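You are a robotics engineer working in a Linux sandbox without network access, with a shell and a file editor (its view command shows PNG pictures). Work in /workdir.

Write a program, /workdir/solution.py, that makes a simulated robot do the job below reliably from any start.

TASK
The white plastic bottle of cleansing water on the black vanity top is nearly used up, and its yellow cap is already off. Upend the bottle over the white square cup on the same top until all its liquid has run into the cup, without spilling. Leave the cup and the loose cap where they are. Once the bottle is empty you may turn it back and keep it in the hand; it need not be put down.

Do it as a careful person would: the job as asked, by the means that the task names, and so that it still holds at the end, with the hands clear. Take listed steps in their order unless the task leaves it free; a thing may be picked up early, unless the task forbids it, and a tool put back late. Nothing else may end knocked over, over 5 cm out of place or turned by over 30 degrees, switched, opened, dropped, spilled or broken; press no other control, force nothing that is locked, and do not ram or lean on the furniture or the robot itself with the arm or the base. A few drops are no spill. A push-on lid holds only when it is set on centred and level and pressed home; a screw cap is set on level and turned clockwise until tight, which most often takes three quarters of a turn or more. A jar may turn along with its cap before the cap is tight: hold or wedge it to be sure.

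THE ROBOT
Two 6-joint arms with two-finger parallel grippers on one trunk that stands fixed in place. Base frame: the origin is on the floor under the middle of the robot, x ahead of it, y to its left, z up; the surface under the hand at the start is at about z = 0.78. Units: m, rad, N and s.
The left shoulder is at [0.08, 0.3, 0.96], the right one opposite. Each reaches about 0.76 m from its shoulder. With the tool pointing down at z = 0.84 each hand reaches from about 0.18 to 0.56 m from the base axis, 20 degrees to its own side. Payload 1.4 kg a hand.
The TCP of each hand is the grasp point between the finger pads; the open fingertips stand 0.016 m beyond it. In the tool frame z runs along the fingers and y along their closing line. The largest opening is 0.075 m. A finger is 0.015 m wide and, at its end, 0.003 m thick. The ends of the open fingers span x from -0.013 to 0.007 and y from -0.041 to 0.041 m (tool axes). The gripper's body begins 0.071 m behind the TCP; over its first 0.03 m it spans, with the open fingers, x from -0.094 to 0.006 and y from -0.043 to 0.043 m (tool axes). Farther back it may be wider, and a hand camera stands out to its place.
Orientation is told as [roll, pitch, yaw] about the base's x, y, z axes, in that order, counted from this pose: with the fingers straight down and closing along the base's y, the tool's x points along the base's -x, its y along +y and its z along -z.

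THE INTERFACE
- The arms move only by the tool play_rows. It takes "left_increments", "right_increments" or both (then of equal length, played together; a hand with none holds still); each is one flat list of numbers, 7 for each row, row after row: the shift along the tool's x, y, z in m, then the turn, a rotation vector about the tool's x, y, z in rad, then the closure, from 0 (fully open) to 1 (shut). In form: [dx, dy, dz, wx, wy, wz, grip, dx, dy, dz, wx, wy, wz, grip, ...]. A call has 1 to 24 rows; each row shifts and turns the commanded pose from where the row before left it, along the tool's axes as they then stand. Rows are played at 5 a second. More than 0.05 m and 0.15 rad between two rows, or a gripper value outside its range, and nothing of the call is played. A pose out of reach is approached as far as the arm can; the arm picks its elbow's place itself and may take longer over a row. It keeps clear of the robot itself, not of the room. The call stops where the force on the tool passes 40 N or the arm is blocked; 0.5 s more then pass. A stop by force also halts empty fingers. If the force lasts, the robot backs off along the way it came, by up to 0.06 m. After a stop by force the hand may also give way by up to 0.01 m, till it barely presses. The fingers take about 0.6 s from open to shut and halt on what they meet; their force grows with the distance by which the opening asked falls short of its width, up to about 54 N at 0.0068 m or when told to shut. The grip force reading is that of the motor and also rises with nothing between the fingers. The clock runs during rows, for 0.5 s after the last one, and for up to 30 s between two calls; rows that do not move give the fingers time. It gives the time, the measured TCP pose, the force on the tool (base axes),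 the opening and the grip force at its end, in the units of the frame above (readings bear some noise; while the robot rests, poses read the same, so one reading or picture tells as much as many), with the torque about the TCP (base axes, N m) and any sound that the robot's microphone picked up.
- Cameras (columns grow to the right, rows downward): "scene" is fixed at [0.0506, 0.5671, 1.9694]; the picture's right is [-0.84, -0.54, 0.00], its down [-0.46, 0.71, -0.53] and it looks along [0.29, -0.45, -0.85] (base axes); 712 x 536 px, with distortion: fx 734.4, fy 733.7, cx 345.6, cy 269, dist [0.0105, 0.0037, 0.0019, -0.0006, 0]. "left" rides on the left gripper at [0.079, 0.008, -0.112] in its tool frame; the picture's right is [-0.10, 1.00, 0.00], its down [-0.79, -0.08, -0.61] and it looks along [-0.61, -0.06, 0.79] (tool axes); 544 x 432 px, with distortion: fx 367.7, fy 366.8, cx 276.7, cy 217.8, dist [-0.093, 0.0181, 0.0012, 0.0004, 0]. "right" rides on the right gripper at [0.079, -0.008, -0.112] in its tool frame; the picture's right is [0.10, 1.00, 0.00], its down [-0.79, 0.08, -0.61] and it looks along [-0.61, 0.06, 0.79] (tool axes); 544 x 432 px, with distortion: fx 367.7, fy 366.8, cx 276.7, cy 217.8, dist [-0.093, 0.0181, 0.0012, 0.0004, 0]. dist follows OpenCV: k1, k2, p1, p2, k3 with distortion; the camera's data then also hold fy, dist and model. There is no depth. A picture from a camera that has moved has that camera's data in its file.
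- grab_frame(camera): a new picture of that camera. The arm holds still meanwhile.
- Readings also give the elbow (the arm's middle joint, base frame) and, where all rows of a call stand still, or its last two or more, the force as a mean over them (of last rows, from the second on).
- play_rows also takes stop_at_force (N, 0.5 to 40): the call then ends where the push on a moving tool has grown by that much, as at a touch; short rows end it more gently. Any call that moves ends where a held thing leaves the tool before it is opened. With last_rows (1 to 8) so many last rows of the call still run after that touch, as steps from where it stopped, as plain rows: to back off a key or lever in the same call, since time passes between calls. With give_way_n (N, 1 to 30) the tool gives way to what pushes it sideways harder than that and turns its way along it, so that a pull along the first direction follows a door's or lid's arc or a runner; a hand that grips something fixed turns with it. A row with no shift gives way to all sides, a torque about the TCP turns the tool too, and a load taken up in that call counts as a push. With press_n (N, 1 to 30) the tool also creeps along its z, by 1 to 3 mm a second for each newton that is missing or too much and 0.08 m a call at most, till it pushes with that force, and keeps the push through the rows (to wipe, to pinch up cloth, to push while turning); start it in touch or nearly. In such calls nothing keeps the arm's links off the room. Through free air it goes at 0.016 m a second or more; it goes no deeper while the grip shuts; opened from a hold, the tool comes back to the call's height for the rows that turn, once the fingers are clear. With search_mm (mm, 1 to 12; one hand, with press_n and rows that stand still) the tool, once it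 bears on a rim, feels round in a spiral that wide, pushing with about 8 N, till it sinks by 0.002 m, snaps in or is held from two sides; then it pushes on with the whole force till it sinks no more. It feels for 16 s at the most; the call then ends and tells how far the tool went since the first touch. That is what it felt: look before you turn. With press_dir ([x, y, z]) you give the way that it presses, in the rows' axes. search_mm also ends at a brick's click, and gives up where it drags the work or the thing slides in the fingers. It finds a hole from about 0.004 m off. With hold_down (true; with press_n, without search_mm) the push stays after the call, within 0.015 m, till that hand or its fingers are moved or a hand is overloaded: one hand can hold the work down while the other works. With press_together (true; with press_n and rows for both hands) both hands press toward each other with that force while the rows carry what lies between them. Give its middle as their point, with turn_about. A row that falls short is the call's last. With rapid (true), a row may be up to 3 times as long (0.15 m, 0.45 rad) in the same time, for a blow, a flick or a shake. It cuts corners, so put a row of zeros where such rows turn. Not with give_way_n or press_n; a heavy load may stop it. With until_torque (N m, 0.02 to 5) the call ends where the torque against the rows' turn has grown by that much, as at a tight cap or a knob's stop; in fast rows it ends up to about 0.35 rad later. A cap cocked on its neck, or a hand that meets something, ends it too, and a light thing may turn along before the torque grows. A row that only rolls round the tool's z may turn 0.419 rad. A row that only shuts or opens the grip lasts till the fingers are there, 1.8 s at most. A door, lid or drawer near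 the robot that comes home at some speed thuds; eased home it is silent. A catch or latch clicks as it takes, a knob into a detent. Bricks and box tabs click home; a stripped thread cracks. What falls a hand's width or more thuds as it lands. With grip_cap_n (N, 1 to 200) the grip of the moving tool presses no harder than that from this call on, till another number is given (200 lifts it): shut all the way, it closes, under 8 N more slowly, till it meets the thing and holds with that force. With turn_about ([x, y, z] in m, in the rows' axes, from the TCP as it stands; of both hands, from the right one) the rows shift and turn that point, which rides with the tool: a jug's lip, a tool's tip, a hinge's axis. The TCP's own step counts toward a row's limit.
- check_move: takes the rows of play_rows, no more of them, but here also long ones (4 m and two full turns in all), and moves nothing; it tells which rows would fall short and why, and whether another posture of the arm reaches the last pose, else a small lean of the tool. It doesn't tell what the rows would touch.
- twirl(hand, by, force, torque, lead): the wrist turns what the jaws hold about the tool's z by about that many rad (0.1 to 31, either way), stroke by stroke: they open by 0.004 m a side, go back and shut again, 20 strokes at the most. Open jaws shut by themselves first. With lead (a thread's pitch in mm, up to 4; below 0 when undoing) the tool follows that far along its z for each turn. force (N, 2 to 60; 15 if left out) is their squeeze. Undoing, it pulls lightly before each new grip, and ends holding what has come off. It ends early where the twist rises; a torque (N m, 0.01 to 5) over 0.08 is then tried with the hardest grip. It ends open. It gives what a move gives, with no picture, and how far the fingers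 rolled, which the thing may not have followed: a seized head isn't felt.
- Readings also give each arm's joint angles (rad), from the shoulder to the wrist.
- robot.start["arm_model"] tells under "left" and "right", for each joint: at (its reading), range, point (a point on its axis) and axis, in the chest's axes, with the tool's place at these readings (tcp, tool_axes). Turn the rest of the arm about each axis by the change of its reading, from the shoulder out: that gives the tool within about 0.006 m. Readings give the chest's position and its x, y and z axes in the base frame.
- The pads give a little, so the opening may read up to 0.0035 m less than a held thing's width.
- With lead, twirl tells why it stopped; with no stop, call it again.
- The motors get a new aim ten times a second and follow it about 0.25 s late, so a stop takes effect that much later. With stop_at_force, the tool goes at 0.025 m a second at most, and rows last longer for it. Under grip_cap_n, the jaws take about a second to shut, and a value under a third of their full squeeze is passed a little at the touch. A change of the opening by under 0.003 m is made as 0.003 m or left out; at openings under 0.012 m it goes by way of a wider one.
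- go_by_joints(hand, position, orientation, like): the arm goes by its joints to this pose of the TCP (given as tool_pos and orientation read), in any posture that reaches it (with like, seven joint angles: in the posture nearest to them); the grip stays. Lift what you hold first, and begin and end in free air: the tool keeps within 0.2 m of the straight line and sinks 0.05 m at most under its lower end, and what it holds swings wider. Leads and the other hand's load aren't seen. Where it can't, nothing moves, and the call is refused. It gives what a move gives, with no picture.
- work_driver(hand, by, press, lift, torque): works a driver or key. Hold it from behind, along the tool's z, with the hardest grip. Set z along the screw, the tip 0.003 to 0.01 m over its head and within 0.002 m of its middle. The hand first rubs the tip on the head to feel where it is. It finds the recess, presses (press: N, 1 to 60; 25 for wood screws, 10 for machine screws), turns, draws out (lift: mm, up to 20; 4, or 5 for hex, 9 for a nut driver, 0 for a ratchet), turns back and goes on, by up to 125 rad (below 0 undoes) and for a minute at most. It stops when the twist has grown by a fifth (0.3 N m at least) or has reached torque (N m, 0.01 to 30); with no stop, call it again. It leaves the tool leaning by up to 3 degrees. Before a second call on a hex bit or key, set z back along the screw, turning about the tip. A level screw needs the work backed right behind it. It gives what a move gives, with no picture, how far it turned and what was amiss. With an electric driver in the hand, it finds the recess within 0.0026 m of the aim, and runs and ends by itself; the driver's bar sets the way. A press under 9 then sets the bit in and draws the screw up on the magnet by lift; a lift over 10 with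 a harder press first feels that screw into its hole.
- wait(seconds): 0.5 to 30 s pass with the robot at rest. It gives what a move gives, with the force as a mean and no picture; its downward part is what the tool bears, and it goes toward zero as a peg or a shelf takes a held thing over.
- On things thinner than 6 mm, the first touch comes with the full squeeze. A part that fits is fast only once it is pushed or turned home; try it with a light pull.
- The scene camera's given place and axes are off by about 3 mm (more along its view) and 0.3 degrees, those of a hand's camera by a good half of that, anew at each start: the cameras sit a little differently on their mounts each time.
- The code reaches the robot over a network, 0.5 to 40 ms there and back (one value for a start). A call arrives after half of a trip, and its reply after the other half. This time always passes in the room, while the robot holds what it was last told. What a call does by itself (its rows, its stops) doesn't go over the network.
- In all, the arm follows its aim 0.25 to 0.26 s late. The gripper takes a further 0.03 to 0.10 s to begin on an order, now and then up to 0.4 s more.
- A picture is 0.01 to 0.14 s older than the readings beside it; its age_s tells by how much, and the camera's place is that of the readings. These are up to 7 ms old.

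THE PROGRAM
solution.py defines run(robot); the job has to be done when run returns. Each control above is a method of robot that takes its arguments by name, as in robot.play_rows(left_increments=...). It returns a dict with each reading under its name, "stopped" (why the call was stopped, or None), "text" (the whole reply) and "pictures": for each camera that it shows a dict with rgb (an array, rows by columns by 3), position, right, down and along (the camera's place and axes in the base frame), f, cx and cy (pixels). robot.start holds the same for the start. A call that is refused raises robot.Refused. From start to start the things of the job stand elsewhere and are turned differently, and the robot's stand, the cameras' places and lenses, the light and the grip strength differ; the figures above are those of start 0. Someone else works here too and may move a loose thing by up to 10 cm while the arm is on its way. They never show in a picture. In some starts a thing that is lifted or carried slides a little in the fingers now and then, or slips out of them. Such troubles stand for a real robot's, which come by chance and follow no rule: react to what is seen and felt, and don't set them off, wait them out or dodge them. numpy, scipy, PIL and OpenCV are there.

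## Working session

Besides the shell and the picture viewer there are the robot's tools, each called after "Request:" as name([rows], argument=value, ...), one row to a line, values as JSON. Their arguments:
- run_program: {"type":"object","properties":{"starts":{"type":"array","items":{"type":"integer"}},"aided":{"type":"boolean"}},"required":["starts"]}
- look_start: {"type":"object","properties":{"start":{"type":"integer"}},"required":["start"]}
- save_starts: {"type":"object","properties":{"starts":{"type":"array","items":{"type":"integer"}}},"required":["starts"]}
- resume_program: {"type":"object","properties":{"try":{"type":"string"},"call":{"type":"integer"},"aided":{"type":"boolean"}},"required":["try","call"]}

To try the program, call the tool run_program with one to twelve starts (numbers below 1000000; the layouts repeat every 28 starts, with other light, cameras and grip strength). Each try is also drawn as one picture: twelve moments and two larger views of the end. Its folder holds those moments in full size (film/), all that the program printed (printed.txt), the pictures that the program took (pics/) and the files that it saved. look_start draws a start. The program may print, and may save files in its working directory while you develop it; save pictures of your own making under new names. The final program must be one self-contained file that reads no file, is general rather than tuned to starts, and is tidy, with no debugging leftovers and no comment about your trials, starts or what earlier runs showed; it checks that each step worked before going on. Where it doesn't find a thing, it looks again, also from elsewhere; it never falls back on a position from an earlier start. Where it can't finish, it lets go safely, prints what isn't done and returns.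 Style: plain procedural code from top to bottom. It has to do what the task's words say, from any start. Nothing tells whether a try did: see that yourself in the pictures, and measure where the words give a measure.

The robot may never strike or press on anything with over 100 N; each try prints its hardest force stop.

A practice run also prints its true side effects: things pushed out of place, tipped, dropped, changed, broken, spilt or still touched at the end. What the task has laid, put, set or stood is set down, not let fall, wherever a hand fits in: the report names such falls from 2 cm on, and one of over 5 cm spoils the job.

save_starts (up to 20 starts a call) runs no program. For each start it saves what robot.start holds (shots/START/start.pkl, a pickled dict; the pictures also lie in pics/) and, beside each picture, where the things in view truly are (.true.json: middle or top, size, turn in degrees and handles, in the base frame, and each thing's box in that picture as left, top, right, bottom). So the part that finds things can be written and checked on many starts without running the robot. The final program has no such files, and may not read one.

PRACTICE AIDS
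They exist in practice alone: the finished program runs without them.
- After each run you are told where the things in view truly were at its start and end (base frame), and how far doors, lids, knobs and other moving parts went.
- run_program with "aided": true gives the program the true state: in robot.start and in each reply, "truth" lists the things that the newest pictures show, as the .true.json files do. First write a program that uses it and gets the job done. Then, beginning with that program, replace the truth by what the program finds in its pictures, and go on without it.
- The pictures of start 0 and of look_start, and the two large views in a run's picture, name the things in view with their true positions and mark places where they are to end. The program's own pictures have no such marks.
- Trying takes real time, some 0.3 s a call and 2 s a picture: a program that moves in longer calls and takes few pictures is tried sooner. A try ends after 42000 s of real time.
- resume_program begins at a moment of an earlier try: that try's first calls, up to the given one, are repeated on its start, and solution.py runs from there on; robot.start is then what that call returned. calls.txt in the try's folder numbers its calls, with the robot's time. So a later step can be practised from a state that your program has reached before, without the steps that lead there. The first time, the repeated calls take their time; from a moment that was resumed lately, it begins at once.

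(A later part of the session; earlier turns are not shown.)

```bash
cd /workdir && cat src/p3_calib.py src/p4_motion.py
```

```text
# ---------------------------------------------------------------- calibration

def match_features(views):
    """For each two views, the rays (in each camera's frame) to the features that both show."""
    detector = cv2.SIFT_create(nfeatures=1500, contrastThreshold=0.015)
    found = []
    for view in views:
        image = np.uint8(255 * (view["grey"] / view["grey"].max()) ** 0.8)
        spots, descriptors = detector.detectAndCompute(image, cv2.erode(view["free"], np.ones((9, 9), np.uint8)))
        if len(spots) > 1:
            lens = np.vstack([np.column_stack([np.diag(view["focal"]), view["centre"]]), UP])
            flat = cv2.undistortPoints(np.array([[s.pt] for s in spots]), lens, view["dist"])[:, 0]
            found.append((view, np.column_stack([flat, np.ones(len(flat))]), descriptors))
    pairs = []
    for (view_a, rays_a, described_a), (view_b, rays_b, described_b) in itertools.combinations(found, 2):
        matches = [best for best, second in cv2.BFMatcher().knnMatch(described_a, described_b, k=2)
                   if best.distance < 0.72 * second.distance]
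        pairs.append((view_a, view_b, rays_a[[m.queryIdx for m in matches]], rays_b[[m.trainIdx for m in matches]]))
    return pairs


def rays_in_room(job, pair):
    """The first camera's place, the way from it to the second, and both cameras' rays in the base frame."""
    (place_a, axes_a), (place_b, axes_b) = view_pose(job, pair[0]), view_pose(job, pair[1])
    return place_a, place_b - place_a, pair[2] @ axes_a.T, pair[3] @ axes_b.T


def calibrate_wrist(job, arm, pairs):
    """Find an arm's joint offsets roughly: the rays to one feature from several postures have to meet."""
    def misses(scaled, tolerance):
        arm["errors"] = np.r_[scaled, np.zeros(len(ARM_ERROR_SIZES) - 6)] * ARM_ERROR_SIZES
        rows = [1.5 * scaled]
        for pair in pairs:
            _, base, first, second = rays_in_room(job, pair)
            across = np.cross(base, first), np.cross(base, second)
            off_line = (across[0] * second).sum(axis=1) / np.linalg.norm(np.hstack(across), axis=1) / tolerance
            rows.append(off_line / np.hypot(1, off_line))
        return np.concatenate(rows)

    scaled = np.zeros(6)
    for tolerance in (0.033, 0.014, 0.0055):
        scaled = least_squares(misses, scaled, args=(tolerance,), max_nfev=30).x
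    arm["errors"] = arm["guess"] = np.r_[0, 0, 0, scaled[3:], np.zeros(len(ARM_ERROR_SIZES) - 6)] * ARM_ERROR_SIZES


def tempered(miss):
    """A misfit that counts for less where it is too large to be noise."""
    return miss / (1 + miss @ miss / 16) ** 0.35


def adjust(job):
    """Fit the errors of arms and cameras, and the places of the things, to all sightings so far."""
    arms, stands = list(job["arms"].values()), job["stands"]
    arm_sizes = np.minimum(ARM_ERROR_SIZES, 1.5 * DEG)
    sizes = np.r_[np.tile(arm_sizes, 2), SCENE_ERROR_SIZES, np.tile([0.1, 0.1, 0.002, 1.0], len(stands))]
    expected = np.concatenate([arm["guess"] for arm in arms] + [np.zeros(6)]
                              + [[*stand["place"][:2], TOP_Z, stand["place"][3]] for stand in stands])
    present = np.concatenate([arm["errors"] for arm in arms] + [job["scene_errors"]] + [s["place"] for s in stands])
    count = len(arm_sizes)

    def misses(scaled):
        values = expected + scaled * sizes
        arms[0]["errors"], arms[1]["errors"], job["scene_errors"], places = np.split(
            values, [count, 2 * count, 2 * count + 6])
        rows = [scaled]
        for stand, place in zip(stands, places.reshape(-1, 4)):
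            stand["place"] = place
            rows += [tempered(misfit(job, sighting, standing(place))) for sighting in stand["sightings"]]
        return np.concatenate(rows)

    misses(least_squares(misses, (present - expected) / sizes, max_nfev=8).x)


# ---------------------------------------------------------------- moving and looking

FRICTION = np.array([0.002, 0.011, 0, 0, 0.003, 0])      # how far each joint rests short of its aim (rad)


def play(job, arm, postures, **options):
    """Play one row for each posture. Raises RuntimeError where they aren't followed or the bottle is lost."""
    hand = arm["hand"]
    for first in range(0, len(postures), 24):
        rows = []
        for q in postures[first:first + 24]:
            arm["drag"] = np.clip(arm["drag"] + np.clip((q - arm["q"]) / 0.003, -1, 1), -1, 1)
            (place, axes), (told, told_axes) = chain(arm, q + arm["trim"] + FRICTION * arm["drag"])[:2], arm["told"]
            rows += [*told_axes.T @ (place - told), *told_axes.T @ turn_between(told_axes, axes), arm["grip"]]
            arm["q"], arm["told"] = q, (place, axes)
        reply = job["robot"].play_rows(**{hand + "_increments": [float(value) for value in rows]}, **options)
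        job["reply"] = reply
        trouble = reply["stopped"] or next((key for key in reply if "out of reach" in key), None)
        if trouble:
            arm["q"], arm["trim"], arm["drag"] = read_joints(reply, hand), np.zeros(6), np.zeros(6)
            arm["told"] = chain(arm, arm["q"])[:2]
        check_hold(job, arm)
        if trouble:
            raise RuntimeError(f"the {hand} arm stopped short ({trouble})")


def check_hold(job, arm):
    if arm["held"] is not None and job["reply"][arm["hand"] + "_gripper_width"] < 0.036:
        arm["held"] = None
        raise RuntimeError("the bottle slipped out of the fingers")


def move(job, arm, postures, speed=0.16, turn_speed=0.55):
    """Go through the postures, at no more than speed (m/s) and turn_speed (rad/s), easing in and out."""
    path = between([arm["q"], *postures], 8)
    poses = [chain(arm, q)[:2] for q in path]
    lasts = [max(np.linalg.norm(b[0] - a[0]) / speed, np.linalg.norm(turn_between(a[1], b[1])) / turn_speed, 1e-6)
             for a, b in zip(poses, poses[1:])]
    clock = np.r_[0, np.cumsum(lasts)]
    paces = np.r_[0.4, np.ones(int(np.ceil(5 * clock[-1]))), 0.4, 0.0]
    times = np.cumsum(paces) / paces.sum() * clock[-1]
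    play(job, arm, np.column_stack([np.interp(times, clock, angles) for angles in path.T]))


def trim(job, arm):
    """The soft joints come to rest beside their aim, so aim off from now on. Gives the tool's miss."""
    reached = read_joints(job["reply"], arm["hand"])
    trimmed = within_range(arm, arm["q"] + np.clip(arm["trim"] + 0.7 * (arm["q"] - reached), -0.03, 0.03))
    arm["trim"] = trimmed - arm["q"]
    return np.linalg.norm(chain(arm, reached)[0] - chain(arm, arm["q"])[0])


def settle(job, arm):
    for _ in range(3):
        if trim(job, arm) < 0.0025:
            break
        play(job, arm, [arm["q"]] * 2)


def set_grip(job, arm, closure, **options):
    arm["grip"] = closure
    play(job, arm, [arm["q"]] * 7, **options)


def look(job, *cameras):
    return [make_view(job, c, job["robot"].grab_frame(camera=c)["pictures"][c]) for c in cameras]


def look_posture(arm, eye, target, roll=0.0):
    """The posture with the camera at eye and the target in the part of its picture clear of the fingers."""
    along = unit(np.subtract(target, eye))
    right = unit(np.cross(UP, along))
    camera, camera_axes = camera_on_tool(arm)
    axes = np.column_stack([right, np.cross(along, right), along])
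    axes = axes @ turn([0, 0, roll]) @ turn([-0.27, 0, 0]) @ camera_axes.T
    return solve_pose(arm, eye - axes @ camera, axes, arm["at"])


def watch_posture(job, arm, target=(0.52, 0.0, 0.83)):
    """Where a hand waits out of the other's way, with the target in view."""
    return look_posture(arm, np.array([0.22, 0.36 * arm["side"], 1.14]), target)
```

```bash
cd /workdir && cat src/p5_find.py
```

```text
# ---------------------------------------------------------------- finding the things

# Views over the top for the left hand (the right one mirrors them): eye, target, roll.
SURVEY = [((0.36, 0.34, 1.10), (0.54, 0.04, 0.82), 0.0), ((0.32, 0.22, 1.15), (0.53, -0.02, 0.82), 0.5),
          ((0.27, 0.14, 1.16), (0.58, 0.02, 0.82), 0.0), ((0.22, 0.22, 1.10), (0.58, 0.00, 0.83), -0.4)]
SECOND_SURVEY = [((0.24, 0.30, 1.08), (0.42, 0.12, 0.82), 0.0), ((0.20, 0.16, 1.10), (0.42, -0.08, 0.82), 0.0),
                 ((0.34, 0.14, 1.12), (0.68, 0.10, 0.82), 0.0), ((0.36, 0.30, 1.08), (0.64, -0.10, 0.82), 0.0)]


def survey(job, arm, spots):
    """Look over the top from several postures, and end where the hand waits."""
    mirror = np.array([1, arm["side"], 1])
    postures = [look_posture(arm, mirror * eye, mirror * target, arm["side"] * roll) for eye, target, roll in spots]
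    arm["grip"] = 0.9
    views = []
    for q in [*postures, watch_posture(job, arm)]:
        if q is not None:
            move(job, arm, [q])
            views += look(job, arm["hand"])
    return views


def evidence(sightings):
    return sum((sighting["score"] - 0.3) * sighting["shown"] for sighting in sightings)


def locate(job, name, views):
    """Find a thing in the views, where it stood or elsewhere, and keep the sightings. Tells whether it shows.

    job["stand"][name] stays the same entry as long as the thing stays in its place.
    """
    known, area, there = job["stand"].get(name), (SEARCH_X, SEARCH_Y), []
    if known:
        area = [(middle - 0.14, middle + 0.14) for middle in known["place"][:2]]
        near = sight(job, views, name, standing(known["place"]), 0.008)
        there = [s for s in near if np.linalg.norm(misfit(job, s, standing(known["place"]))) < 6]
        if len(there) == len(near) > 1:
            known["sightings"] += there
            return True
    place = search_top(job, views, name, *area)[0]
    places = [place, place + [0, 0, 0, np.pi / 2]] if name == "cup" else [place]
    place, sightings = max(((p, sight(job, views, name, standing(p), 0.012)) for p in places),
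                           key=lambda option: evidence(option[1]))
    if evidence(there) > max(0.8 * evidence(sightings), 0.1):
        known["sightings"] += there
        return True
    if evidence(sightings) < (0.3 if known else 0.8):
        return False
    job["stand"][name] = {"place": place, "sightings": sightings}
    job["stands"].append(job["stand"][name])
    return True


def find_rack(job):
    """The front left corner of the rack behind the things, from the features that the surveys matched."""
    points = [np.zeros((0, 3))]
    for pair in job["pairs"]:
        origin, base, first, second = rays_in_room(job, pair)
        across = np.cross(unit(first), unit(second)) + 1e-9
        spread = np.linalg.norm(across, axis=1)
        depth = (np.cross(base, unit(second)) * across).sum(axis=1) / spread ** 2
        meet = (spread > 0.12) & (np.abs(across @ base) / spread < 0.005 * depth)
        points.append((origin + unit(first) * depth[:, None])[meet])
    x, y, z = np.vstack(points).T
    last = np.max([stand["place"][:2] for stand in job["stand"].values()], axis=0)
    behind = (z > TOP_Z + 0.025) & (x > last[0] + 0.04) & (x < 1.05) & (y > -0.15) & (y < 0.35)
    if behind.sum() < 12:
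        return last + [0.08, 0.08]
    front = np.percentile(x[behind], 20) - 0.004
    return np.array([front, max(np.percentile(y[behind & (x < front + 0.06)], 95), last[1] + 0.03)])


def find_things(job):
    """Look for bottle and cup with both hands and the scene camera, again from elsewhere if need be."""
    job["stand"], views = {}, []
    for spots in (SURVEY, SECOND_SURVEY):
        for arm in job["arms"].values():
            own = survey(job, arm, spots)
            pairs = match_features(own)
            if not arm["guess"].any():
                calibrate_wrist(job, arm, pairs)
            job["pairs"] += pairs
            views += own
        views += look(job, "scene")
        missing = [name for name in SHAPES if name not in job["stand"] and not locate(job, name, views)]
        if not missing:
            adjust(job)
            job["rack"] = find_rack(job)
            return
    raise RuntimeError(f"no upright {' and no '.join(missing)} is in sight")


def has_moved(job, views, needed=None):
    """Look whether the things still stand in their places. The hands may hide any but the needed one."""
    before = dict(job["stand"])
    for name in before:
        if not locate(job, name, views) and name == needed:
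            raise RuntimeError(f"the {name} is no longer in sight")
    adjust(job)
    return any(np.linalg.norm(job["stand"][name]["place"][:2] - old["place"][:2]) > 0.008
               for name, old in before.items())


def between_pads(pose):
    """The bottle's pose in the tool's frame, once the pads have centred it."""
    return pose[0] * [1, 0, 1], turn([0, np.arctan2(pose[1][0, 2], pose[1][2, 2]), 0])


BOTTLE_WALL = round_rings([(z, BOTTLE_RADIUS) for z in np.arange(0.008, 0.086, 0.0007)], 120)
SLIDE_SIZES = np.array([0.005, 0.002, 5 * DEG, 3 * DEG])     # along the tool's x and z, pivot and spin


def label_marks(view, blur):
    """The edges of the print that run across the held bottle, which light and gloss change little."""
    log = np.log(view["red"] + 15)
    slope = cv2.Sobel(cv2.GaussianBlur(log, (0, 0), blur) - cv2.GaussianBlur(log, (0, 0), blur, sigmaY=2.5 * blur), -1, 0, 1) * blur / 8
    return slope / np.hypot(slope, 0.04) * view["load"]


def wall_pixels(arm, view, spots, held):
    foot, axes = seen_from(camera_on_tool(arm), held)
    return np.float32(to_pixels(view, spots @ axes.T + foot))


def note_label(arm, view):
    """Keep the picture of the freshly gripped bottle, and the spots of its wall that show in it."""
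    to_eye = unit(seen_from(arm["held"], camera_on_tool(arm))[0] - BOTTLE_WALL)
    spots = BOTTLE_WALL[(to_eye * BOTTLE_WALL)[:, :2].sum(axis=1) > 0.3 * BOTTLE_RADIUS]
    spots = spots[sample(view["load"], wall_pixels(arm, view, spots, arm["held"])) > 0]
    arm["label"], arm["slide"] = (view, spots, arm["held"]), np.zeros(4)


def slid(held, slide):
    """The bottle's pose in the tool's frame after a slide, given in units of SLIDE_SIZES."""
    x, z, pivot, spin = slide * SLIDE_SIZES
    return compose(compose(([x, 0, z], turn([0, pivot, 0])), held), (np.zeros(3), turn(spin * UP)))


def slide_by_label(arm, view):
    """The slide that lays the label of the first picture over this one, or None where too little print shows."""
    first_view, spots, first_held = arm["label"]

    def read(marks, slide):
        pixels = wall_pixels(arm, view, spots, slid(first_held, slide))
        return cv2.remap(marks, pixels[None], None, cv2.INTER_LINEAR)[0]

    def misses(slide):
        return np.r_[read(now, slide) - first, slide - arm["slide"]]

    guesses = [arm["slide"] + [x, 0, pivot, 0] for x in np.arange(-4, 4.1, 0.25) for pivot in np.arange(-4, 4.1, 0.5)]
    for blur in (4.0, 2.5, 1.3):
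        first, now = read(label_marks(first_view, blur), np.zeros(4)), label_marks(view, blur)
        origin = min(guesses, key=lambda slide: np.linalg.norm(misses(slide))) - 1
        best = origin + least_squares(lambda step: misses(origin + step), np.ones(4), diff_step=0.01).x
        guesses = [best, arm["slide"]]
    arm["fit"] = np.corrcoef(first, read(now, best))[0, 1]
    return best if np.corrcoef(first, read(now, best))[0, 1] > 0.6 else None


def slide_by_outline(arm, view):
    """The slide as the bottle's outline shows it. That is less exact, so only clear changes count."""
    camera, first_held = camera_on_tool(arm), arm["label"][2]
    fit = fit_outline({**view, "free": view["free"] + view["load"]}, "bottle", seen_from(camera, arm["held"]), 0.012)
    if fit is None or fit["score"] < CLEAR_SCORE:
        return arm["slide"]

    def misses(step):
        seen = seen_from(camera, slid(first_held, arm["slide"] + step))
        return np.r_[step / 2, fit["rows"] @ change_between(fit["pose"], seen) + fit["rest"]]

    step = least_squares(misses, np.zeros(4)).x
    return arm["slide"] + step * (np.abs(step) * SLIDE_SIZES > [0.01, 0.006, 4 * DEG, np.inf])


def has_slid(arm, view):
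    """Follow the held bottle, which may slide or turn between the pads. Tells whether it just has."""
    before, slide = arm["held"], slide_by_label(arm, view)
    arm["slide"] = slide_by_outline(arm, view) if slide is None else slide
    arm["held"] = between_pads(slid(arm["label"][2], arm["slide"]))
    return np.linalg.norm(change_between(before, arm["held"]) * [1, 1, 1, 0.1, 0.1, 0.1]) > 0.004
```

```bash
cd /workdir && cat src/p6_plan.py src/p7_steps.py
```

```text
# ---------------------------------------------------------------- planning

GRASP_HEIGHT = 0.078
GRASP_DEPTH = -0.003                      # how far the TCP goes beyond the bottle's axis
HELD_WIDTH = 0.046
LIP_LEAD = 0.007                          # the lip stays this far short of the cup's middle
CURTAIN_CORNER = (-0.12, 0.125)           # from the rack's front left corner
READY_TILT = 68 * DEG                     # the little liquid that is left stays in up to this tilt
EMPTY_TILT = 128 * DEG                    # from here on the bottle's shoulder holds nothing back

# Upending takes two turns of the wrist, which keep the gripper above the stream: its last joint rolls
# almost to the stop, then its middle joint swings aside. A stage on this way is the wrist's slope, swing
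# and roll, and how far short of the cup's middle it aims. The flatter ways are for a cup that is far off.
POUR_WAYS = [between(np.array([[first * DEG, -0.4, 0.4, 0], [first * DEG, -0.4, 1.99, 0],
                               [last * DEG, -1.37, 1.99, short]]), 9) * [1, side, side, 1]
             for first, last, short in ((62, 62, 0), (54, 54, 0), (52, 44, 0.004), (46, 35, 0.014))
             for side in (1, -1)]

# Balls (x, y, z, radius) that cover the gripper's body and its camera, in the tool's frame.
BODY_BALLS = np.array([[-0.043, 0, -0.11, 0.035], [-0.043, 0, -0.167, 0.04], [0.04, 0, -0.12, 0.02],
                       [0.087, 0.008, -0.122, 0.023], [0.087, -0.008, -0.122, 0.023]]
                      + [[x, y, -0.075, 0.012] for x in (-0.085, -0.043, 0) for y in (-0.035, 0, 0.035)])
BOTTLE_SKIN = round_rings([(z, np.interp(z, *np.transpose(BOTTLE_PROFILE)))
                           for z in np.r_[0:0.08:0.016, 0.08:BOTTLE_HEIGHT:10j]], 20)


def hand_balls(held):
    """Balls that cover a hand, open or with the bottle at the pose held, in the tool's frame."""
    points = [] if held is None else [BOTTLE_SKIN @ held[1].T + held[0]]
    for side in (1, -1):
        corners = finger_corners(0.075 if held is None else HELD_WIDTH, side)
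        points.append([(a + b) / 2 for a, b in itertools.combinations_with_replacement(corners, 2)])
        points.append(between(corners[[0, 3, 4, 5]], 6))
    points = np.vstack(points)
    return np.vstack([BODY_BALLS, np.column_stack([points, np.zeros(len(points))])])


def arm_balls(arm, q, hand):
    """The centres and radii of the hand's balls and of balls over forearm and wrist, in the base frame."""
    tool, axes, points, directions = true_chain(arm, q)
    motor = points[4] + 0.025 * directions[4] * np.sign(directions[4] @ (points[4] - points[3]))
    links = np.vstack([np.linspace(points[2], points[3], 5), motor, points[5]])
    return np.vstack([links, tool + hand[:, :3] @ axes.T]), np.r_[np.full(len(links), 0.04), hand[:, 3]]


def beside(job, name, points):
    """How far points are outside of a standing thing's ground plan."""
    half_x, half_y, corner = SHAPES[name]["plan"]
    foot, axes = standing(job["stand"][name]["place"])
    return np.linalg.norm(np.maximum(np.abs((points - foot) @ axes)[:, :2] + corner - [half_x, half_y], 0), axis=1) - corner


def clearance(job, arm, postures, held=None, things=("cup",)):
    """The least room on the way through the postures: to top, other arm, rack, curtain and things."""
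    other = job["arms"][OTHER[arm["hand"]]]
    others, other_radii = arm_balls(other, other["q"], BODY_BALLS)
    hand, rooms = hand_balls(held), []
    for q in between(postures, 5):
        centres, radii = arm_balls(arm, q, hand)
        gaps = [centres[:, 2] - TOP_Z, (cdist(centres, others) - other_radii).min(axis=1) - 0.06,
                job["rack"][0] - centres[:, 0],
                np.linalg.norm(np.maximum(job["rack"] + CURTAIN_CORNER - centres[:, :2], 0), axis=1)]
        for name in things:
            above = centres[:, 2] - TOP_Z - SHAPES[name]["height"]
            gaps.append(np.hypot(np.maximum(beside(job, name, centres), 0), np.maximum(above, 0)))
        rooms.append((np.min(gaps, axis=0) - radii).min())
    return min(rooms)


def tilt_of(arm, q, held):
    return np.arccos(np.clip(compose(true_tool(arm, q), held)[1][2, 2], -1, 1))


def plan_grasp(job, arm, swing, pitch):
    """Postures to take the bottle with the tool swung aside from the arm and pitched down, or None."""
    foot = job["stand"]["bottle"]["place"][:3]
    heading = turn((np.arctan2(*(foot - arm["points"][0])[1::-1]) + swing) * UP)
    ahead, axes = heading[:, 0], heading @ turn([0, pitch - np.pi / 2, 0]) @ FINGERS_DOWN
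    grasp = foot + GRASP_HEIGHT * UP + GRASP_DEPTH * ahead
    look_from = look_posture(arm, foot - 0.29 * ahead + 0.2 * UP, foot + THING_MIDDLE)
    postures = [look_from]
    for back, up in ((0.075, 0.005), (0.04, 0.002), (0, 0), (0, 0.06), (0, 0.125)):
        if postures[-1] is not None:
            postures.append(solve_pose(arm, grasp - back * ahead + up * UP, axes, postures[-1]))
    if postures[-1] is None:
        return None
    held = between_pads(seen_from((grasp, axes), (foot, np.eye(3))))
    room = min(clearance(job, arm, [watch_posture(job, arm), *postures[:2]], things=SHAPES),
               clearance(job, arm, postures[1:4]), clearance(job, arm, postures[4:], held))
    if room < 0.006:
        return None
    cost = (100 * max(0.03 - room, 0) + 2 * swing ** 2 + 4 * pitch
            + 4 * max(postures[1][2] - 2.5, 0) + 4 * max(0.9 - postures[-1][2], 0))
    return {"arm": arm, "swing": swing, "pitch": pitch, "look": postures[:1], "before": postures[1:2],
            "reach": postures[2:4], "lift": postures[4:], "held": held, "cost": cost}


def lip_of(bottle):
    """The lowest point of the mouth of the bottle at this pose, and its axis."""
    axis = bottle[1][:, 2]
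    return bottle[0] + BOTTLE_HEIGHT * axis - NECK_RADIUS * unit(UP - axis[2] * axis), axis


def pour_posture(job, arm, held, stage, height=0.0):
    """The posture at this stage with the lip over the cup, as low as the hand can go, or None.

    The liquid leaves the lip as a fan of drops, so the hand keeps closest to the rim while it runs.
    """
    slope, swing, roll, short = stage
    aim, hand = job["stand"]["cup"]["place"][:3] - [short, 0, 0], hand_balls(held)
    q = np.array([0.5, 0.6, 1.5, 0.0, np.pi / 2 + swing, roll])
    for _ in range(25):
        q[3] = np.pi / 2 + slope - q[1] - q[2]
        tool, axes, points, directions = true_chain(arm, q)
        lip, axis = lip_of(compose((tool, axes), held))
        shift = np.r_[(aim - LIP_LEAD * axis - lip)[:2], 0]
        centres = tool + hand[:, :3] @ axes.T + shift
        gap = np.interp(np.arccos(axis[2]) / DEG, [72, 90, 112, 132], [0.018, 0.007, 0.007, 0.014])
        allowed = CUP_HEIGHT + gap - 1.5 * np.maximum(beside(job, "cup", centres) - hand[:, 3] - gap, 0)
        shift[2] = height + (TOP_Z + np.maximum(allowed, 0.025) + hand[:, 3] - centres[:, 2]).max()
        if np.linalg.norm(shift) < 3e-4:
            return q if np.allclose(q, within_range(arm, q)) else None
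        moves = np.cross(directions, lip - points)
        step = np.linalg.solve(np.column_stack([moves[0], moves[1] - moves[3], moves[2] - moves[3]]), shift)
        q[:3] += step * min(1.0, 0.4 / np.abs(step).max())
        q[2] = max(q[2], 0.3)
    return None


def plan_pour(job, arm, held, way):
    """The stages of this way that upend the bottle over the cup, and a posture to begin from, or None."""
    stages, postures = [], []
    for stage in way:
        q = pour_posture(job, arm, held, stage)
        if q is not None and tilt_of(arm, q, held) < READY_TILT:
            stages, postures = [stage], [q]
        elif postures and q is not None and clearance(job, arm, [postures[-1], q], held) > 0.004:
            stages.append(stage)
            postures.append(q)
        elif postures:
            break
    if not postures or tilt_of(arm, postures[-1], held) < EMPTY_TILT + 2 * DEG:
        return None
    above = (pour_posture(job, arm, held, stages[0], height) for height in (0.08, 0.06, 0.04))
    ready = next((q for q in above if q is not None and clearance(job, arm, [q, postures[0]], held) > 0.008), None)
    if ready is None:
        return None
    room = clearance(job, arm, [ready, *postures], held, things=())
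    cost = (8 * (np.pi - tilt_of(arm, postures[-1], held)) + 100 * max(0.025 - room, 0)
            + 2 * max(0.9 - min(q[2] for q in postures), 0) + 0.5 * (way[0][2] < 0))
    return {"stages": stages, "ready": ready, "cost": cost}


def cheapest_first(plans):
    return sorted(filter(None, plans), key=lambda plan: plan["cost"])


def plan_carry(job, arm, held, start, end):
    """Postures from start to end that keep clear of everything and the liquid in, or None."""
    for rise in (0.0, 0.03, 0.06, 0.09):
        way = [start, *[raised(arm, q, rise) for q in (start, end)], end]
        if (all(q is not None for q in way) and clearance(job, arm, way[1:3], held) > 0.018
                and max(tilt_of(arm, q, held) for q in between(way[1:3], 8)) < READY_TILT + 5 * DEG):
            return way[1:]
    return None


# ---------------------------------------------------------------- the steps

GRIP_FORCE = 20.0
DRAIN_SECONDS = 8.0


def choose_grasp(job):
    """The best way to take the bottle, of those after which the same arm can pour."""
    for pitch in np.array([20, 28]) * DEG:
        options = []
        for arm in job["arms"].values():
            grasps = cheapest_first(plan_grasp(job, arm, swing * DEG, pitch) for swing in range(-60, 61, 10))
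            pours = cheapest_first(plan_pour(job, arm, grasps[0]["held"], way) for way in POUR_WAYS) if grasps else []
            if pours:
                options.append({**grasps[0], "cost": grasps[0]["cost"] + pours[0]["cost"]})
        if options:
            return cheapest_first(options)[0]
    raise RuntimeError("neither hand can take the bottle and upend it over the cup")


def watch(job, arm, target):
    """Turn the other hand's camera to the target."""
    watcher = job["arms"][OTHER[arm["hand"]]]
    q = watch_posture(job, watcher, target + THING_MIDDLE)
    if q is not None:
        move(job, watcher, [q])


def reach_for_bottle(job):
    """Bring an open hand round the bottle, looking on the way. Gives the plan, or None if a thing was moved."""
    plan = choose_grasp(job)
    arm = plan["arm"]
    watch(job, arm, np.mean([stand["place"][:3] for stand in job["stand"].values()], axis=0))
    arm["grip"] = 0.0
    for leg, speed in (("look", 0.16), ("before", 0.1), ("reach", 0.05)):
        move(job, arm, plan[leg], speed)
        if leg != "look":
            settle(job, arm)
        if has_moved(job, look(job, *HANDS, "scene"), None if leg == "reach" else "bottle"):
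            return None
        plan = plan_grasp(job, arm, plan["swing"], plan["pitch"])
        if plan is None:
            return None
    return plan


def take_bottle(job):
    """Grip the bottle and lift it. Gives the arm that holds it."""
    for _ in range(5):
        plan = reach_for_bottle(job)
        if plan:
            break
        withdraw(job)
    else:
        raise RuntimeError("the things don't stay in place")
    arm = plan["arm"]
    move(job, arm, plan["reach"][-1:], 0.05)
    settle(job, arm)
    set_grip(job, arm, 1.0, grip_cap_n=GRIP_FORCE)
    if not 0.038 < job["reply"][arm["hand"] + "_gripper_width"] < 0.052:
        raise RuntimeError("the fingers did not close on the bottle")
    tool = true_tool(arm, read_joints(job["reply"], arm["hand"]))
    arm["held"] = between_pads(seen_from(tool, standing(job["stand"].pop("bottle")["place"])))
    note_label(arm, look(job, arm["hand"])[0])
    arm["stood"], arm["lifted"] = compose(tool, arm["held"]), plan["lift"][-1]
    move(job, arm, plan["lift"], 0.08)
    watch(job, arm, job["stand"]["cup"]["place"][:3])
    return arm


def carry_to_cup(job, arm):
    """Bring the bottle over the cup, tilted but not yet pouring. Gives the stages that upend it from there."""
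    stages = None
    for _ in range(6):
        views = look(job, arm["hand"], OTHER[arm["hand"]], "scene")
        changes = has_slid(arm, views[0]), has_moved(job, views, "cup" if stages else None)
        if stages and not any(changes):
            return stages
        for plan in cheapest_first(plan_pour(job, arm, arm["held"], way) for way in POUR_WAYS):
            way = plan_carry(job, arm, arm["held"], arm["q"], plan["ready"])
            if way:
                break
        else:
            raise RuntimeError("the hand can't upend the bottle where the cup stands")
        move(job, arm, way, 0.12, 0.4)
        settle(job, arm)
        stages = plan["stages"]
    raise RuntimeError("the cup or the bottle doesn't stay in place")


def cup_was_moved(job, views):
    """A quick look while the hand hides much of the cup: does the cup show somewhere else?"""
    known = job["stand"]["cup"]
    count = len(known["sightings"])
    locate(job, "cup", views)
    del known["sightings"][count:]
    return np.linalg.norm(job["stand"]["cup"]["place"][:2] - known["place"][:2]) > 0.012


def pour(job, arm, stages):
    """Upend the bottle stage by stage, let it drain and turn it back. Notes whether it was emptied."""
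    passed = [arm["q"]]
    try:
        for stage in stages:
            q = pour_posture(job, arm, arm["held"], stage)
            if q is None or clearance(job, arm, [q], arm["held"]) < 0.003:
                break
            move(job, arm, [q], 0.04, 0.09)
            passed.append(q)
            trim(job, arm)
            views = look(job, arm["hand"], OTHER[arm["hand"]])
            has_slid(arm, views[0])
            if cup_was_moved(job, views):
                return
        job["reply"] = job["robot"].wait(seconds=DRAIN_SECONDS)
        check_hold(job, arm)
        has_slid(arm, look(job, arm["hand"])[0])
        job["emptied"] = tilt_of(arm, read_joints(job["reply"], arm["hand"]), arm["held"]) > EMPTY_TILT
    finally:
        if arm["held"]:
            move(job, arm, passed[::-1], 0.1, 0.4)


def empty_bottle(job):
    """The whole job, from the first look until the empty bottle is held upright, away from the cup."""
    find_things(job)
    arm = take_bottle(job)
    for _ in range(3):
        pour(job, arm, carry_to_cup(job, arm))
        if job["emptied"]:
            way = plan_carry(job, arm, arm["held"], arm["q"], arm["lifted"])
            if way:
                move(job, arm, way[:-1], 0.12, 0.4)
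            return
    raise RuntimeError("the bottle could not be upended far enough")


def put_down(job, arm):
    """Stand the bottle where it stood, or as near there as the cup allows, and let go."""
    has_slid(arm, look(job, arm["hand"])[0])
    tool, axes = compose(arm["stood"], seen_from(arm["held"], (np.zeros(3), np.eye(3))))
    for shift in sorted(itertools.product((0, -0.03, 0.03), (0, -0.03, 0.03), [0]), key=np.linalg.norm):
        down = [solve_pose(arm, tool + shift + height * UP, axes, arm["lifted"]) for height in (0.125, 0.06, 0.026)]
        if any(q is None for q in down) or clearance(job, arm, down, arm["held"]) < 0.012:
            continue
        way = plan_carry(job, arm, arm["held"], arm["q"], down[0])
        if way:
            move(job, arm, way + down[1:], 0.1, 0.4)
            settle(job, arm)
            move(job, arm, [raised(arm, arm["q"], -0.028)], 0.02)
            arm["held"] = None
            set_grip(job, arm, 0.0)
            return
    raise RuntimeError("there is no free place to stand the bottle")


def withdraw(job):
    """Open the hands, raise them over the things and bring them back to where they wait."""
    for arm in job["arms"].values():
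        if arm["held"]:
            put_down(job, arm)
        if np.abs(arm["q"] - watch_posture(job, arm))[:3].max() > 0.3:
            set_grip(job, arm, 0.0)
            centres, radii = arm_balls(arm, arm["q"], hand_balls(None))
            q = raised(arm, arm["q"], max(TOP_Z + BOTTLE_HEIGHT + 0.025 - (centres[:, 2] - radii).min(), 0))
            move(job, arm, [arm["q"] - [0, 0.25, 0, 0, 0, 0] if q is None else q], 0.1)
            arm["trim"] = np.zeros(6)
            move(job, arm, [watch_posture(job, arm)])


def run(robot):
    job = {"robot": robot, "reply": robot.start, "arms": {hand: make_arm(robot.start, hand) for hand in HANDS},
           "scene_errors": np.zeros(6), "stands": [], "pairs": [], "emptied": False}
    for _ in range(4):
        try:
            empty_bottle(job)
            print("Done: the bottle was upended over the cup and has drained.")
            return
        except (RuntimeError, robot.Refused) as trouble:
            print("Trouble:", trouble)
        try:
            withdraw(job)
        except (RuntimeError, robot.Refused) as trouble:
            print("Trouble while drawing back:", trouble)
            break
        if job["emptied"]:
            break
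    print("The bottle is empty, but it did not stay in the hand." if job["emptied"]
          else "Not done: the bottle has not been emptied into the cup.")
```

```bash
cd /workdir && cat dev/dbg.py dev/x3.py mk.sh sm.py; cat dev/t25.py dev/t21.py dev/t30.py dev/t13.py dev/lg.py
```

```text
# ======== development wrapper (not part of the final program)
import pickle as _pk, time as _tm, sys as _sys, traceback as _tb
np.set_printoptions(precision=1, suppress=True, linewidth=200)
_LOG=[];_S={};_OUT=[]
def _say(*a): _OUT.append(' '.join(str(x) for x in a))
def _truth(r):
    T=r.get('truth')
    if T is None:return
    T=T.get('things',T) if isinstance(T,dict) else T
    for t in T:
        k={'micellar water bottle':'bottle','square cup':'cup'}.get(t['name'])
        if k:
            held=any(a['held'] for a in _S['job']['arms'].values()) if 'job' in _S else False
            if k in _S and not(held and k=='bottle') and np.linalg.norm(np.subtract(t['centre'],_S[k]['centre']))>.004:_say('!!TRUE MOVE',k,'call',len(_LOG),np.array(_S[k]['centre'])*1e3,np.array(t['centre'])*1e3,t.get('tilt'))
            _S[k]=t
class _P:
    def __init__(s,robot):s.robot=robot;s.start=s.r=robot.start;s.Refused=robot.Refused;_truth(s.start);s.n=0
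    def _do(s,f,k):
        r=getattr(s.robot,f)(**k);s.r=r;s.n+=1;_truth(r)
        if r['stopped'] or any('out of reach' in x for x in r):_say('!!STOP',s.n,r['stopped'],[(x,r[x]) for x in r if 'out of reach' in x])
        if any('sound' in x or 'heard' in x for x in r):_say('!!SOUND',s.n,[(x,r[x]) for x in r if 'sound' in x or 'heard' in x])
        return r
    def play_rows(s,**k):return s._do('play_rows',k)
    def wait(s,**k):return s._do('wait',k)
    def grab_frame(s,camera):
        r=s.robot.grab_frame(camera=camera);s.n+=1;_truth(r);p=dict(r['pictures'][camera]);job=_S.get('job')
        _LOG.append(dict(camera=camera,reply={k:v for k,v in s.r.items() if k not in('pictures','truth','text')},picture=p,truth={k:_S.get(k) for k in('bottle','cup')},n=s.n,
            state=None if job is None else dict(errors={h:a['errors'] for h,a in job['arms'].items()},held={h:a['held'] for h,a in job['arms'].items()},scene=job['scene_errors'],places={k:v['place'] for k,v in job.get('stand',{}).items()})))
        return r
def _wrap(name,after):
    f=globals()[name]
    def g(job,*a,**k):
        _S['job']=job;t=_tm.process_time()
        try:r=f(job,*a,**k)
        except Exception as e:_say('!!',name,repr(e));raise
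        after(job,r,_tm.process_time()-t,*a);return r
    globals()[name]=g
def _err(job,n):
    return (job['stand'][n]['place'][:2]-_S[n]['centre'][:2])*1e3 if n in _S and n in job['stand'] else job['stand'][n]['place'][:2]*1e3
def _at(job):return f"[{job['robot'].n} t{job['reply']['time']:.0f}]"
def _a_locate(job,r,t,name,views):
    st=job['stand'].get(name)
    if not r:_say(_at(job),' locate',name,'NOT FOUND');return
    ss=[s for s in _S.get('last',[]) ]
    i=[k for k,x in enumerate(job['stands']) if x is st][0]
    _say(_at(job),' locate',name,'#%d'%i,' '.join(f"{s['view']['camera'][0]}{s['score']:.2f}/{np.linalg.norm(misfit(job,s,standing(st['place']))):.1f}" for s in st['sightings'] if any(s['view'] is v for v in views)),f'{t:.1f}s')
_wrap('locate',_a_locate)
_wrap('adjust',lambda job,r,t:_say('  adjust',{n:_err(job,n) for n in job['stand']},f'{t:.1f}s'))
_wrap('find_rack',lambda job,r,t:_say('rack',r*1e3,{h:a['errors'][:6]/DEG for h,a in job['arms'].items()}))
_wrap('choose_grasp',lambda job,r,t:_say(_at(job),'GRASP',r['arm']['hand'],round(r['swing']/DEG),round(r['pitch']/DEG),round(r['cost'],1)))
_wrap('carry_to_cup',lambda job,r,t,arm:_say(_at(job),'POUR',r[0]/DEG,r[-1]/DEG,len(r)))
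def _miss(job,arm):return (chain(arm,read_joints(job['reply'],arm['hand']))[0]-chain(arm,arm['q'])[0])*1e3
_wrap('settle',lambda job,r,t,arm:_say('  settled',_miss(job,arm)))
def _a_hand(arm,view,r):
    job=_S['job'];q=read_joints(job['reply'],arm['hand']);B=compose(true_tool(arm,q),arm['held']);lip,ax=lip_of(B);c=job['stand']['cup']['place']
    h=arm['held'];d=arm['slide']*SLIDE_SIZES
    x=f"{_at(job)} H tilt {tilt_of(arm,q,h)/DEG:.0f} lip {(lip-c[:3]-CUP_HEIGHT*UP)*1e3} miss {np.linalg.norm(_miss(job,arm)):.1f} slid {d[:2]*1e3} {d[2]/DEG:.1f} fit {arm.get('fit',0):.2f} w {job['reply'][arm['hand']+'_gripper_width']*1e3:.1f} {'SLID' if r else ''}"
    if 'bottle' in _S and 'cup' in _S:x+=f" TRUE {_S['bottle'].get('tilt')} rel {((B[0]+ax*.066-c[:3])-(np.array(_S['bottle']['centre'])-np.r_[_S['cup']['centre'][:2],.78]))*1e3}"
    _say(x)
_hs=has_slid
def has_slid(arm,view):
    r=_hs(arm,view);_a_hand(arm,view,r);return r
_PL=[]
_play=play
def play(job,arm,postures,**o):
    q0=arm['q'].copy();tr=arm['trim'].copy()
    try:_play(job,arm,postures,**o)
    finally:_PL.append(dict(hand=arm['hand'],q0=q0,path=np.array(postures),trim=tr,reached=read_joints(job['reply'],arm['hand']),held=arm['held'] is not None,n=job['robot'].n,t=job['reply']['time'],force=job['reply'][arm['hand']+'_wrist_force'],w=job['reply'][arm['hand']+'_gripper_width']))
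_run=run
def run(robot):
    p=_P(robot);import builtins;out=[]
    globals()['print']=lambda *a:(_say('PRINT',*a),out.append(' '.join(map(str,a))))
    try:
        _run(p)
        if 'extra' in globals():extra(_S['job'])
    except Exception:_say(_tb.format_exc());out.append('CRASH '+_tb.format_exc()[-200:])
    open('out.txt','w').write('\n'.join(_OUT)+'\n')
    _pk.dump(_PL,open('plays.pkl','wb'))
    for l in _LOG:l['picture']['rgb']=cv2.imencode('.png',np.ascontiguousarray(l['picture']['rgb']))[1]
    _pk.dump((robot.start,_LOG),open('log.pkl','wb'));builtins.print('|'.join(out)[:400])

def extra(job):
    arm=next(a for a in job['arms'].values() if a['held'])
    move(job,arm,[arm['lifted']],.1)
    look(job,OTHER[arm['hand']],'scene')
#!/bin/bash
cd /workdir; cat src/p*.py > dev/sol.py; cat dev/sol.py $1 > solution.py
import sys,re,glob,numpy as np
for d in sorted(glob.glob(f'/workdir/runs/{int(sys.argv[1]):03d}_*'),key=lambda d:int(d.split('start')[-1])):
    try:T=open(d+'/out.txt').read().replace('array','')
    except Exception:print(d,'no out');continue
    T=re.sub(' +',' ',T);L=T.split('\n');o=[]
    rel=[];lips=[];last=''
    for l in L:
        if 'GRASP' in l or 'POUR' in l or l.startswith('!!') or 'Trouble' in l or 'SLID' in l or 'Error' in l or 'Not done' in l:o.append(l[:150])
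        m=re.search(r'H tilt (\d+) lip \[(.*?)\].*slid (\[.*?\] \S+)(?:.*TRUE (\S+) rel \[(.*?)\])?',l)
        if m:
            last=f"end tilt {m[1]}/{m[4]} slid {m[3]}"
            if int(m[1])>85:
                lips.append([float(x) for x in m[2].split()])
                if m[5]:rel.append([float(x) for x in m[5].split()])
    np.set_printoptions(precision=0,suppress=True)
    print(d.split('_')[-1],' ; '.join(o),'|',last,*( ['rel',np.min(rel,0),np.max(rel,0)] if rel else []))
from lg import *
ims=[]
for d in sys.argv[1:]:
    start,L=load(d);own=next(h for h in HANDS if L[-1]['state']['held'][h] is not None)
    l=[l for l in L if l['camera']==OTHER[own]][-1];job=job_at(start,l);v=make_view(job,l['camera'],l['picture'])
    c=job['stand']['cup']['place'][:3]+[0,0,.03];cam=view_pose(job,v);x,y=to_pixels(v,(c-cam[0])@cam[1]).astype(int);s=85
    im=np.pad(l['picture']['rgb'],((s,s),(s,s),(0,0)))[y:y+2*s,x:x+2*s]
    im=np.uint8(255*(im/255.)**.7);im=cv2.resize(im,(400,400),interpolation=cv2.INTER_CUBIC)
    cv2.putText(im,d.split('_')[1],(5,25),0,.8,(255,255,0),2);ims.append(im)
montage(ims,min(4,len(ims)),'/workdir/pics/v.png')
from lg import *
import time
np.set_printoptions(precision=1,suppress=True,linewidth=200)
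rng=np.random.default_rng(0)
for d in sys.argv[2:]:
    start,L=load(d);own=next(h for h in HANDS if L[-1]['state']['held'][h] is not None)
    O=[l for l in L if l['camera']==own and l['state'] and l['state']['held'][own] is not None][:20]
    h0=O[0]['state']['held'][own]
    def mk(l):
        job=job_at(start,l);job['arms'][own]['held']=h0;return job,make_view(job,own,l['picture'])
    job,v0=mk(O[0]);arm=job['arms'][own];note_label(arm,v0);R=[];t=time.time()
    for l in O[1:]:
        if sys.argv[1]=='r':arm['slide']=rng.uniform(-1,1,4)*[2.5,2,2.5,1]
        has_slid(arm,mk(l)[1]);R.append(np.r_[arm['slide']*SLIDE_SIZES*[1e3,1e3,1/DEG,1/DEG],arm['fit']*10])
    R=np.array(R);print(d,len(arm['label'][1]),'min',R.min(0),'max',R.max(0),'last',R[-1],round((time.time()-t)/len(R),2))
    if d.endswith('31'):print(R[:8].T)
from lg import *
np.set_printoptions(precision=0,suppress=True,linewidth=200)
for d in sys.argv[1:]:
    start,L=load(d)
    P=pickle.load(open(f'/workdir/runs/{d}/plays.pkl','rb'));H=[p['hand'] for p in P if p['held']]
    P=[p for p in P if p['hand']==H[-1]];arm=make_arm(start,H[-1]);print(d)
    for a,p in zip(P,P[1:]):
        if p['held'] and len(p['path'])<20 and abs(p['path'][-1][5])>.5:
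            cmd=p['path'][-1]+p['trim'];dc=cmd-a['path'][-1]-a['trim']
            f=lambda v:' '.join(f'{x*1e3:4.0f}' for x in v)
            print(p['n'],'dcmd',f(dc[1:4]),' e',f((p['reached']-cmd)[1:4]),' cart',f(chain(arm,p['reached'])[0]-chain(arm,cmd)[0]),' miss',f(chain(arm,p['reached'])[0]-chain(arm,p['path'][-1])[0]),' F',np.array(p['force']))
import sys,pickle,time,json;sys.path.insert(0,'dev')
from sol import *
np.set_printoptions(precision=2,suppress=True,linewidth=170)
def layout(n):
    import glob
    T={}
    for f in glob.glob(f'shots/{n}/pics/*.true.json'):
        j=json.load(open(f));j=j.get('things',j) if isinstance(j,dict) else j
        for t in j:T[t['name']]=t
    return T
def mkjob(n,b=None,c=None):
    st=pickle.load(open(f'shots/{n}/start.pkl','rb'));T=layout(n)
    job={"reply":st,"arms":{h:make_arm(st,h) for h in HANDS},"scene_errors":np.zeros(6),"stands":[]}
    b=T['micellar water bottle']['centre'][:2] if b is None else b;c=T['square cup']['centre'][:2] if c is None else c
    job['stand']={'bottle':{'place':np.r_[b,.78,0]},'cup':{'place':np.r_[c,.78,T['square cup']['yaw']*DEG]}}
    for a in job['arms'].values():a['q']=watch_posture(job,a)
    job['rack']=np.array(T['glass plate']['centre'][:2])+[.083+.067,.419+.22]
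    return job
if __name__=='__main__':
  for n in range(int(sys.argv[1]),int(sys.argv[2])):
    job=mkjob(n);t=time.time();out=''
    for h,arm in job['arms'].items():
        G=sorted(filter(None,[plan_grasp(job,arm,s*DEG,20*DEG) for s in range(-45,46,15)]),key=lambda p:p['cost'])
        held=between_pads(seen_from((np.array([-.003,0,.078]),turn([0,20*DEG-np.pi/2,0])@FINGERS_DOWN),(np.zeros(3),np.eye(3))))
        P=cheapest_first([plan_pour(job,arm,held,w) for w in POUR_WAYS])
        out+=f" | {h[0]} G{len(G)} "+(f"{G[0]['swing']/DEG:.0f}:{G[0]['cost']:.1f}" if G else '')+' P '+' '.join(f"{np.sign(p['stages'][0][2])*p['stages'][0][0]/DEG:.0f}:{p['cost']:.1f}t{tilt_of(arm,pour_posture(job,arm,held,p['stages'][-1]),held)/DEG:.0f}" for p in P[:2])+f" ({len(P)})"
        if G and P: out+=' C%s'%(plan_carry(job,arm,held,G[0]['lift'][-1],P[0]['ready']) is not None)
    print(n,job['stand']['bottle']['place'][:2],job['stand']['cup']['place'][:2],out,round(time.time()-t,1))
import pickle,sys,cv2,numpy as np
sys.path.insert(0,'/workdir/dev')
from sol import *
def load(d):
    start,L=pickle.load(open(f'/workdir/runs/{d}/log.pkl','rb'))
    for l in L:l['picture']['rgb']=cv2.imdecode(l['picture']['rgb'],1)
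    return start,L
def job_at(start,l):
    job={"reply":l['reply'],"arms":{h:make_arm(start,h) for h in HANDS},"scene_errors":np.zeros(6),"stands":[],"stand":{}}
    s=l['state']
    if s:
        for h in HANDS:job['arms'][h]['errors']=s['errors'][h];job['arms'][h]['held']=s['held'][h];job['arms'][h]['q']=read_joints(l['reply'],h)
        job['scene_errors']=s['scene']
        for k,v in s['places'].items():job['stand'][k]={'place':v,'sightings':[]};job['stands'].append(job['stand'][k])
    return job
def montage(ims,cols,f,w=None):
    if w:ims=[cv2.resize(i,(w,int(w*432/544)),interpolation=cv2.INTER_AREA) for i in ims]
    while len(ims)%cols:ims.append(np.zeros_like(ims[0]))
    cv2.imwrite(f,np.vstack([np.hstack(ims[i:i+cols]) for i in range(0,len(ims),cols)])[:,:,::-1])
def draw(im,view,name,pose,col=(0,255,0)):
    p,n=outline(view,name,pose,5.);px=to_pixels(view,p@pose[1].T+pose[0])
    for x,y in px:
        if 0<=x<im.shape[1] and 0<=y<im.shape[0]:im[int(y+.5)%im.shape[0],int(x+.5)%im.shape[1]]=col
```

```bash
cd /workdir && sed -i 's/\[0.01, 0.006, 4 \* DEG, np.inf\]/[0.01, np.inf, 4 * DEG, np.inf]/' src/p5_find.py && ./mk.sh && cat dev/sol.py dev/dbg.py dev/x3.py > solution.py && cd dev && python t21.py n 014_start36 014_start31 014_start44 | cut -c1-200
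```

```text
014_start36 3685 min [0.  0.  0.  0.  2.9] max [0. 0. 0. 0. 4.] last [0.  0.  0.  0.  3.3] 0.28
014_start31 3983 min [ 1.2 -1.5 -5.  -5.3  8. ] max [ 1.8 -0.7 -0.9 -0.2  8.6] last [ 1.8 -1.5 -5.  -5.3  8.2] 0.16
[[ 1.2  1.3  1.5  1.8  1.8  1.8  1.8  1.8]
 [-0.8 -0.7 -1.2 -1.5 -1.5 -1.5 -1.5 -1.5]
 [-1.1 -0.9 -1.7 -5.  -5.  -5.  -5.  -5. ]
 [-0.2 -0.3 -3.  -5.3 -5.3 -5.3 -5.3 -5.3]
 [ 8.5  8.6  8.5  8.3  8.3  8.3  8.3  8.3]]
014_start44 3627 min [-0.4 -1.1 -3.  -7.8  8.3] max [ 1.1  0.3 -0.3 -0.8  9.1] last [-0.4 -1.1 -3.  -7.2  8.4] 0.16
```

Request:
run_program(starts=[44], aided=true)

```text
start 44: the program ran to its end; ended at 230 s after 153 calls; force stops 0; side effects: none; picture: runs/017_start44/film.png
truly, at the start (base frame, m): micellar water bottle middle [0.618, 0.081, 0.846], turned -77.0 degrees; square cup middle [0.531, 0.03, 0.826], turned -166.0 degrees; glass plate middle [0.557, -0.409, 0.782], turned -88.0 degrees; wide vanity drawer middle [0.472, -0.257, 0.682], slid to 0.024 (shut 0.0, open 0.281); contour palette lid middle [0.413, -0.325, 0.662], turned to -0.0 degrees (shut 0.0, open 130.0); contour palette middle [0.413, -0.325, 0.653], turned -99.0 degrees; blush palette lid middle [0.404, -0.175, 0.662], turned to -0.0 degrees (shut 0.0, open 130.0); blush palette middle [0.404, -0.175, 0.653], turned -84.0 degrees; top vanity drawer middle [0.492, 0.082, 0.653], slid to 0.0 (shut 0.0, open 0.281); foundation cap middle [0.742, 0.208, 0.911], turned -90.0 degrees; foundation bottle middle [0.742, 0.208, 0.862], turned -90.0 degrees; mirror colour key middle [0.747, -0.37, 0.789], slid to -0.0 (shut 0.0, open 0.002); mirror power key middle [0.747, -0.406, 0.789], slid to -0.0 (shut 0.0, open 0.002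); concealer tube cap middle [0.746, 0.156, 0.913], turned -90.0 degrees; mirror dimmer key middle [0.747, -0.442, 0.789], slid to -0.0 (shut 0.0, open 0.002); lid middle [0.64, 0.01, 0.789], turned -90.0 degrees
truly, at the end (base frame, m): micellar water bottle middle [0.617, 0.074, 0.98], turned -77.0 degrees; square cup middle [0.531, 0.03, 0.826], turned -166.0 degrees; eye pencil middle [0.748, 0.106, 1.026], turned -90.0 degrees; blush stick cap middle [0.746, 0.077, 0.897], turned -90.0 degrees; pencil tub middle [0.775, 0.079, 1.007], turned -90.0 degrees; cosmetics rack middle [0.777, 0.092, 1.025], turned -90.0 degrees; concealer tube cap middle [0.746, 0.156, 0.913], turned -90.0 degrees; eye pencil cap middle [0.748, 0.142, 1.073], turned -90.0 degrees; night cream cap middle [0.744, 0.011, 0.891], turned -90.0 degrees; brow pencil cap middle [0.766, 0.025, 1.063], turned -90.0 degrees; trinket box middle [0.775, -0.017, 0.996], turned -90.0 degrees; concealer tube middle [0.746, 0.126, 0.866], turned -90.0 degrees; serum cap middle [0.74, -0.039, 0.906], turned -90.0 degrees; trinket box lid middle [0.775, -0.017, 1.029], turned to -0.0 degrees (shut 0.0, open 95.0); blush stick middle [0.746, 0.077, 0.856], turned -90.0 degrees; lip gloss cap middle [0.784, 0.033, 1.069], turned -90.0 degrees
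truly, parts that move: wide vanity drawer slides from 0 (shut) to 281 (open) mm: 24 at the start, 24 to 24 on the way, 24 at the end; contour palette lid turns from 0 (shut) to 130 (open) degrees: -0 at the start, -0 to -0 on the way, -0 at the end; blush palette lid turns from 0 (shut) to 130 (open) degrees: -0 at the start, -0 to -0 on the way, -0 at the end; top vanity drawer slides from 0 (shut) to 281 (open) mm: 0 at the start, 0 to 0 on the way, 0 at the end; mirror colour key slides from 0 (shut) to 2 (open) mm: -0 at the start, -0 to -0 on the way, -0 at the end; mirror power key slides from 0 (shut) to 2 (open) mm: -0 at the start, -0 to -0 on the way, -0 at the end; mirror dimmer key slides from 0 (shut) to 2 (open) mm: -0 at the start, -0 to -0 on the way, -0 at the end; end vanity drawer slides from 0 (shut) to 281 (open) mm: 0 at the start, 0 to 0 on the way, 0 at the end
Trouble: neither hand can take the bottle and upend it over the cup|Trouble: neither hand can take the bottle and upend it over the cup|Done: the bottle was upended over the cup and has drained.
```

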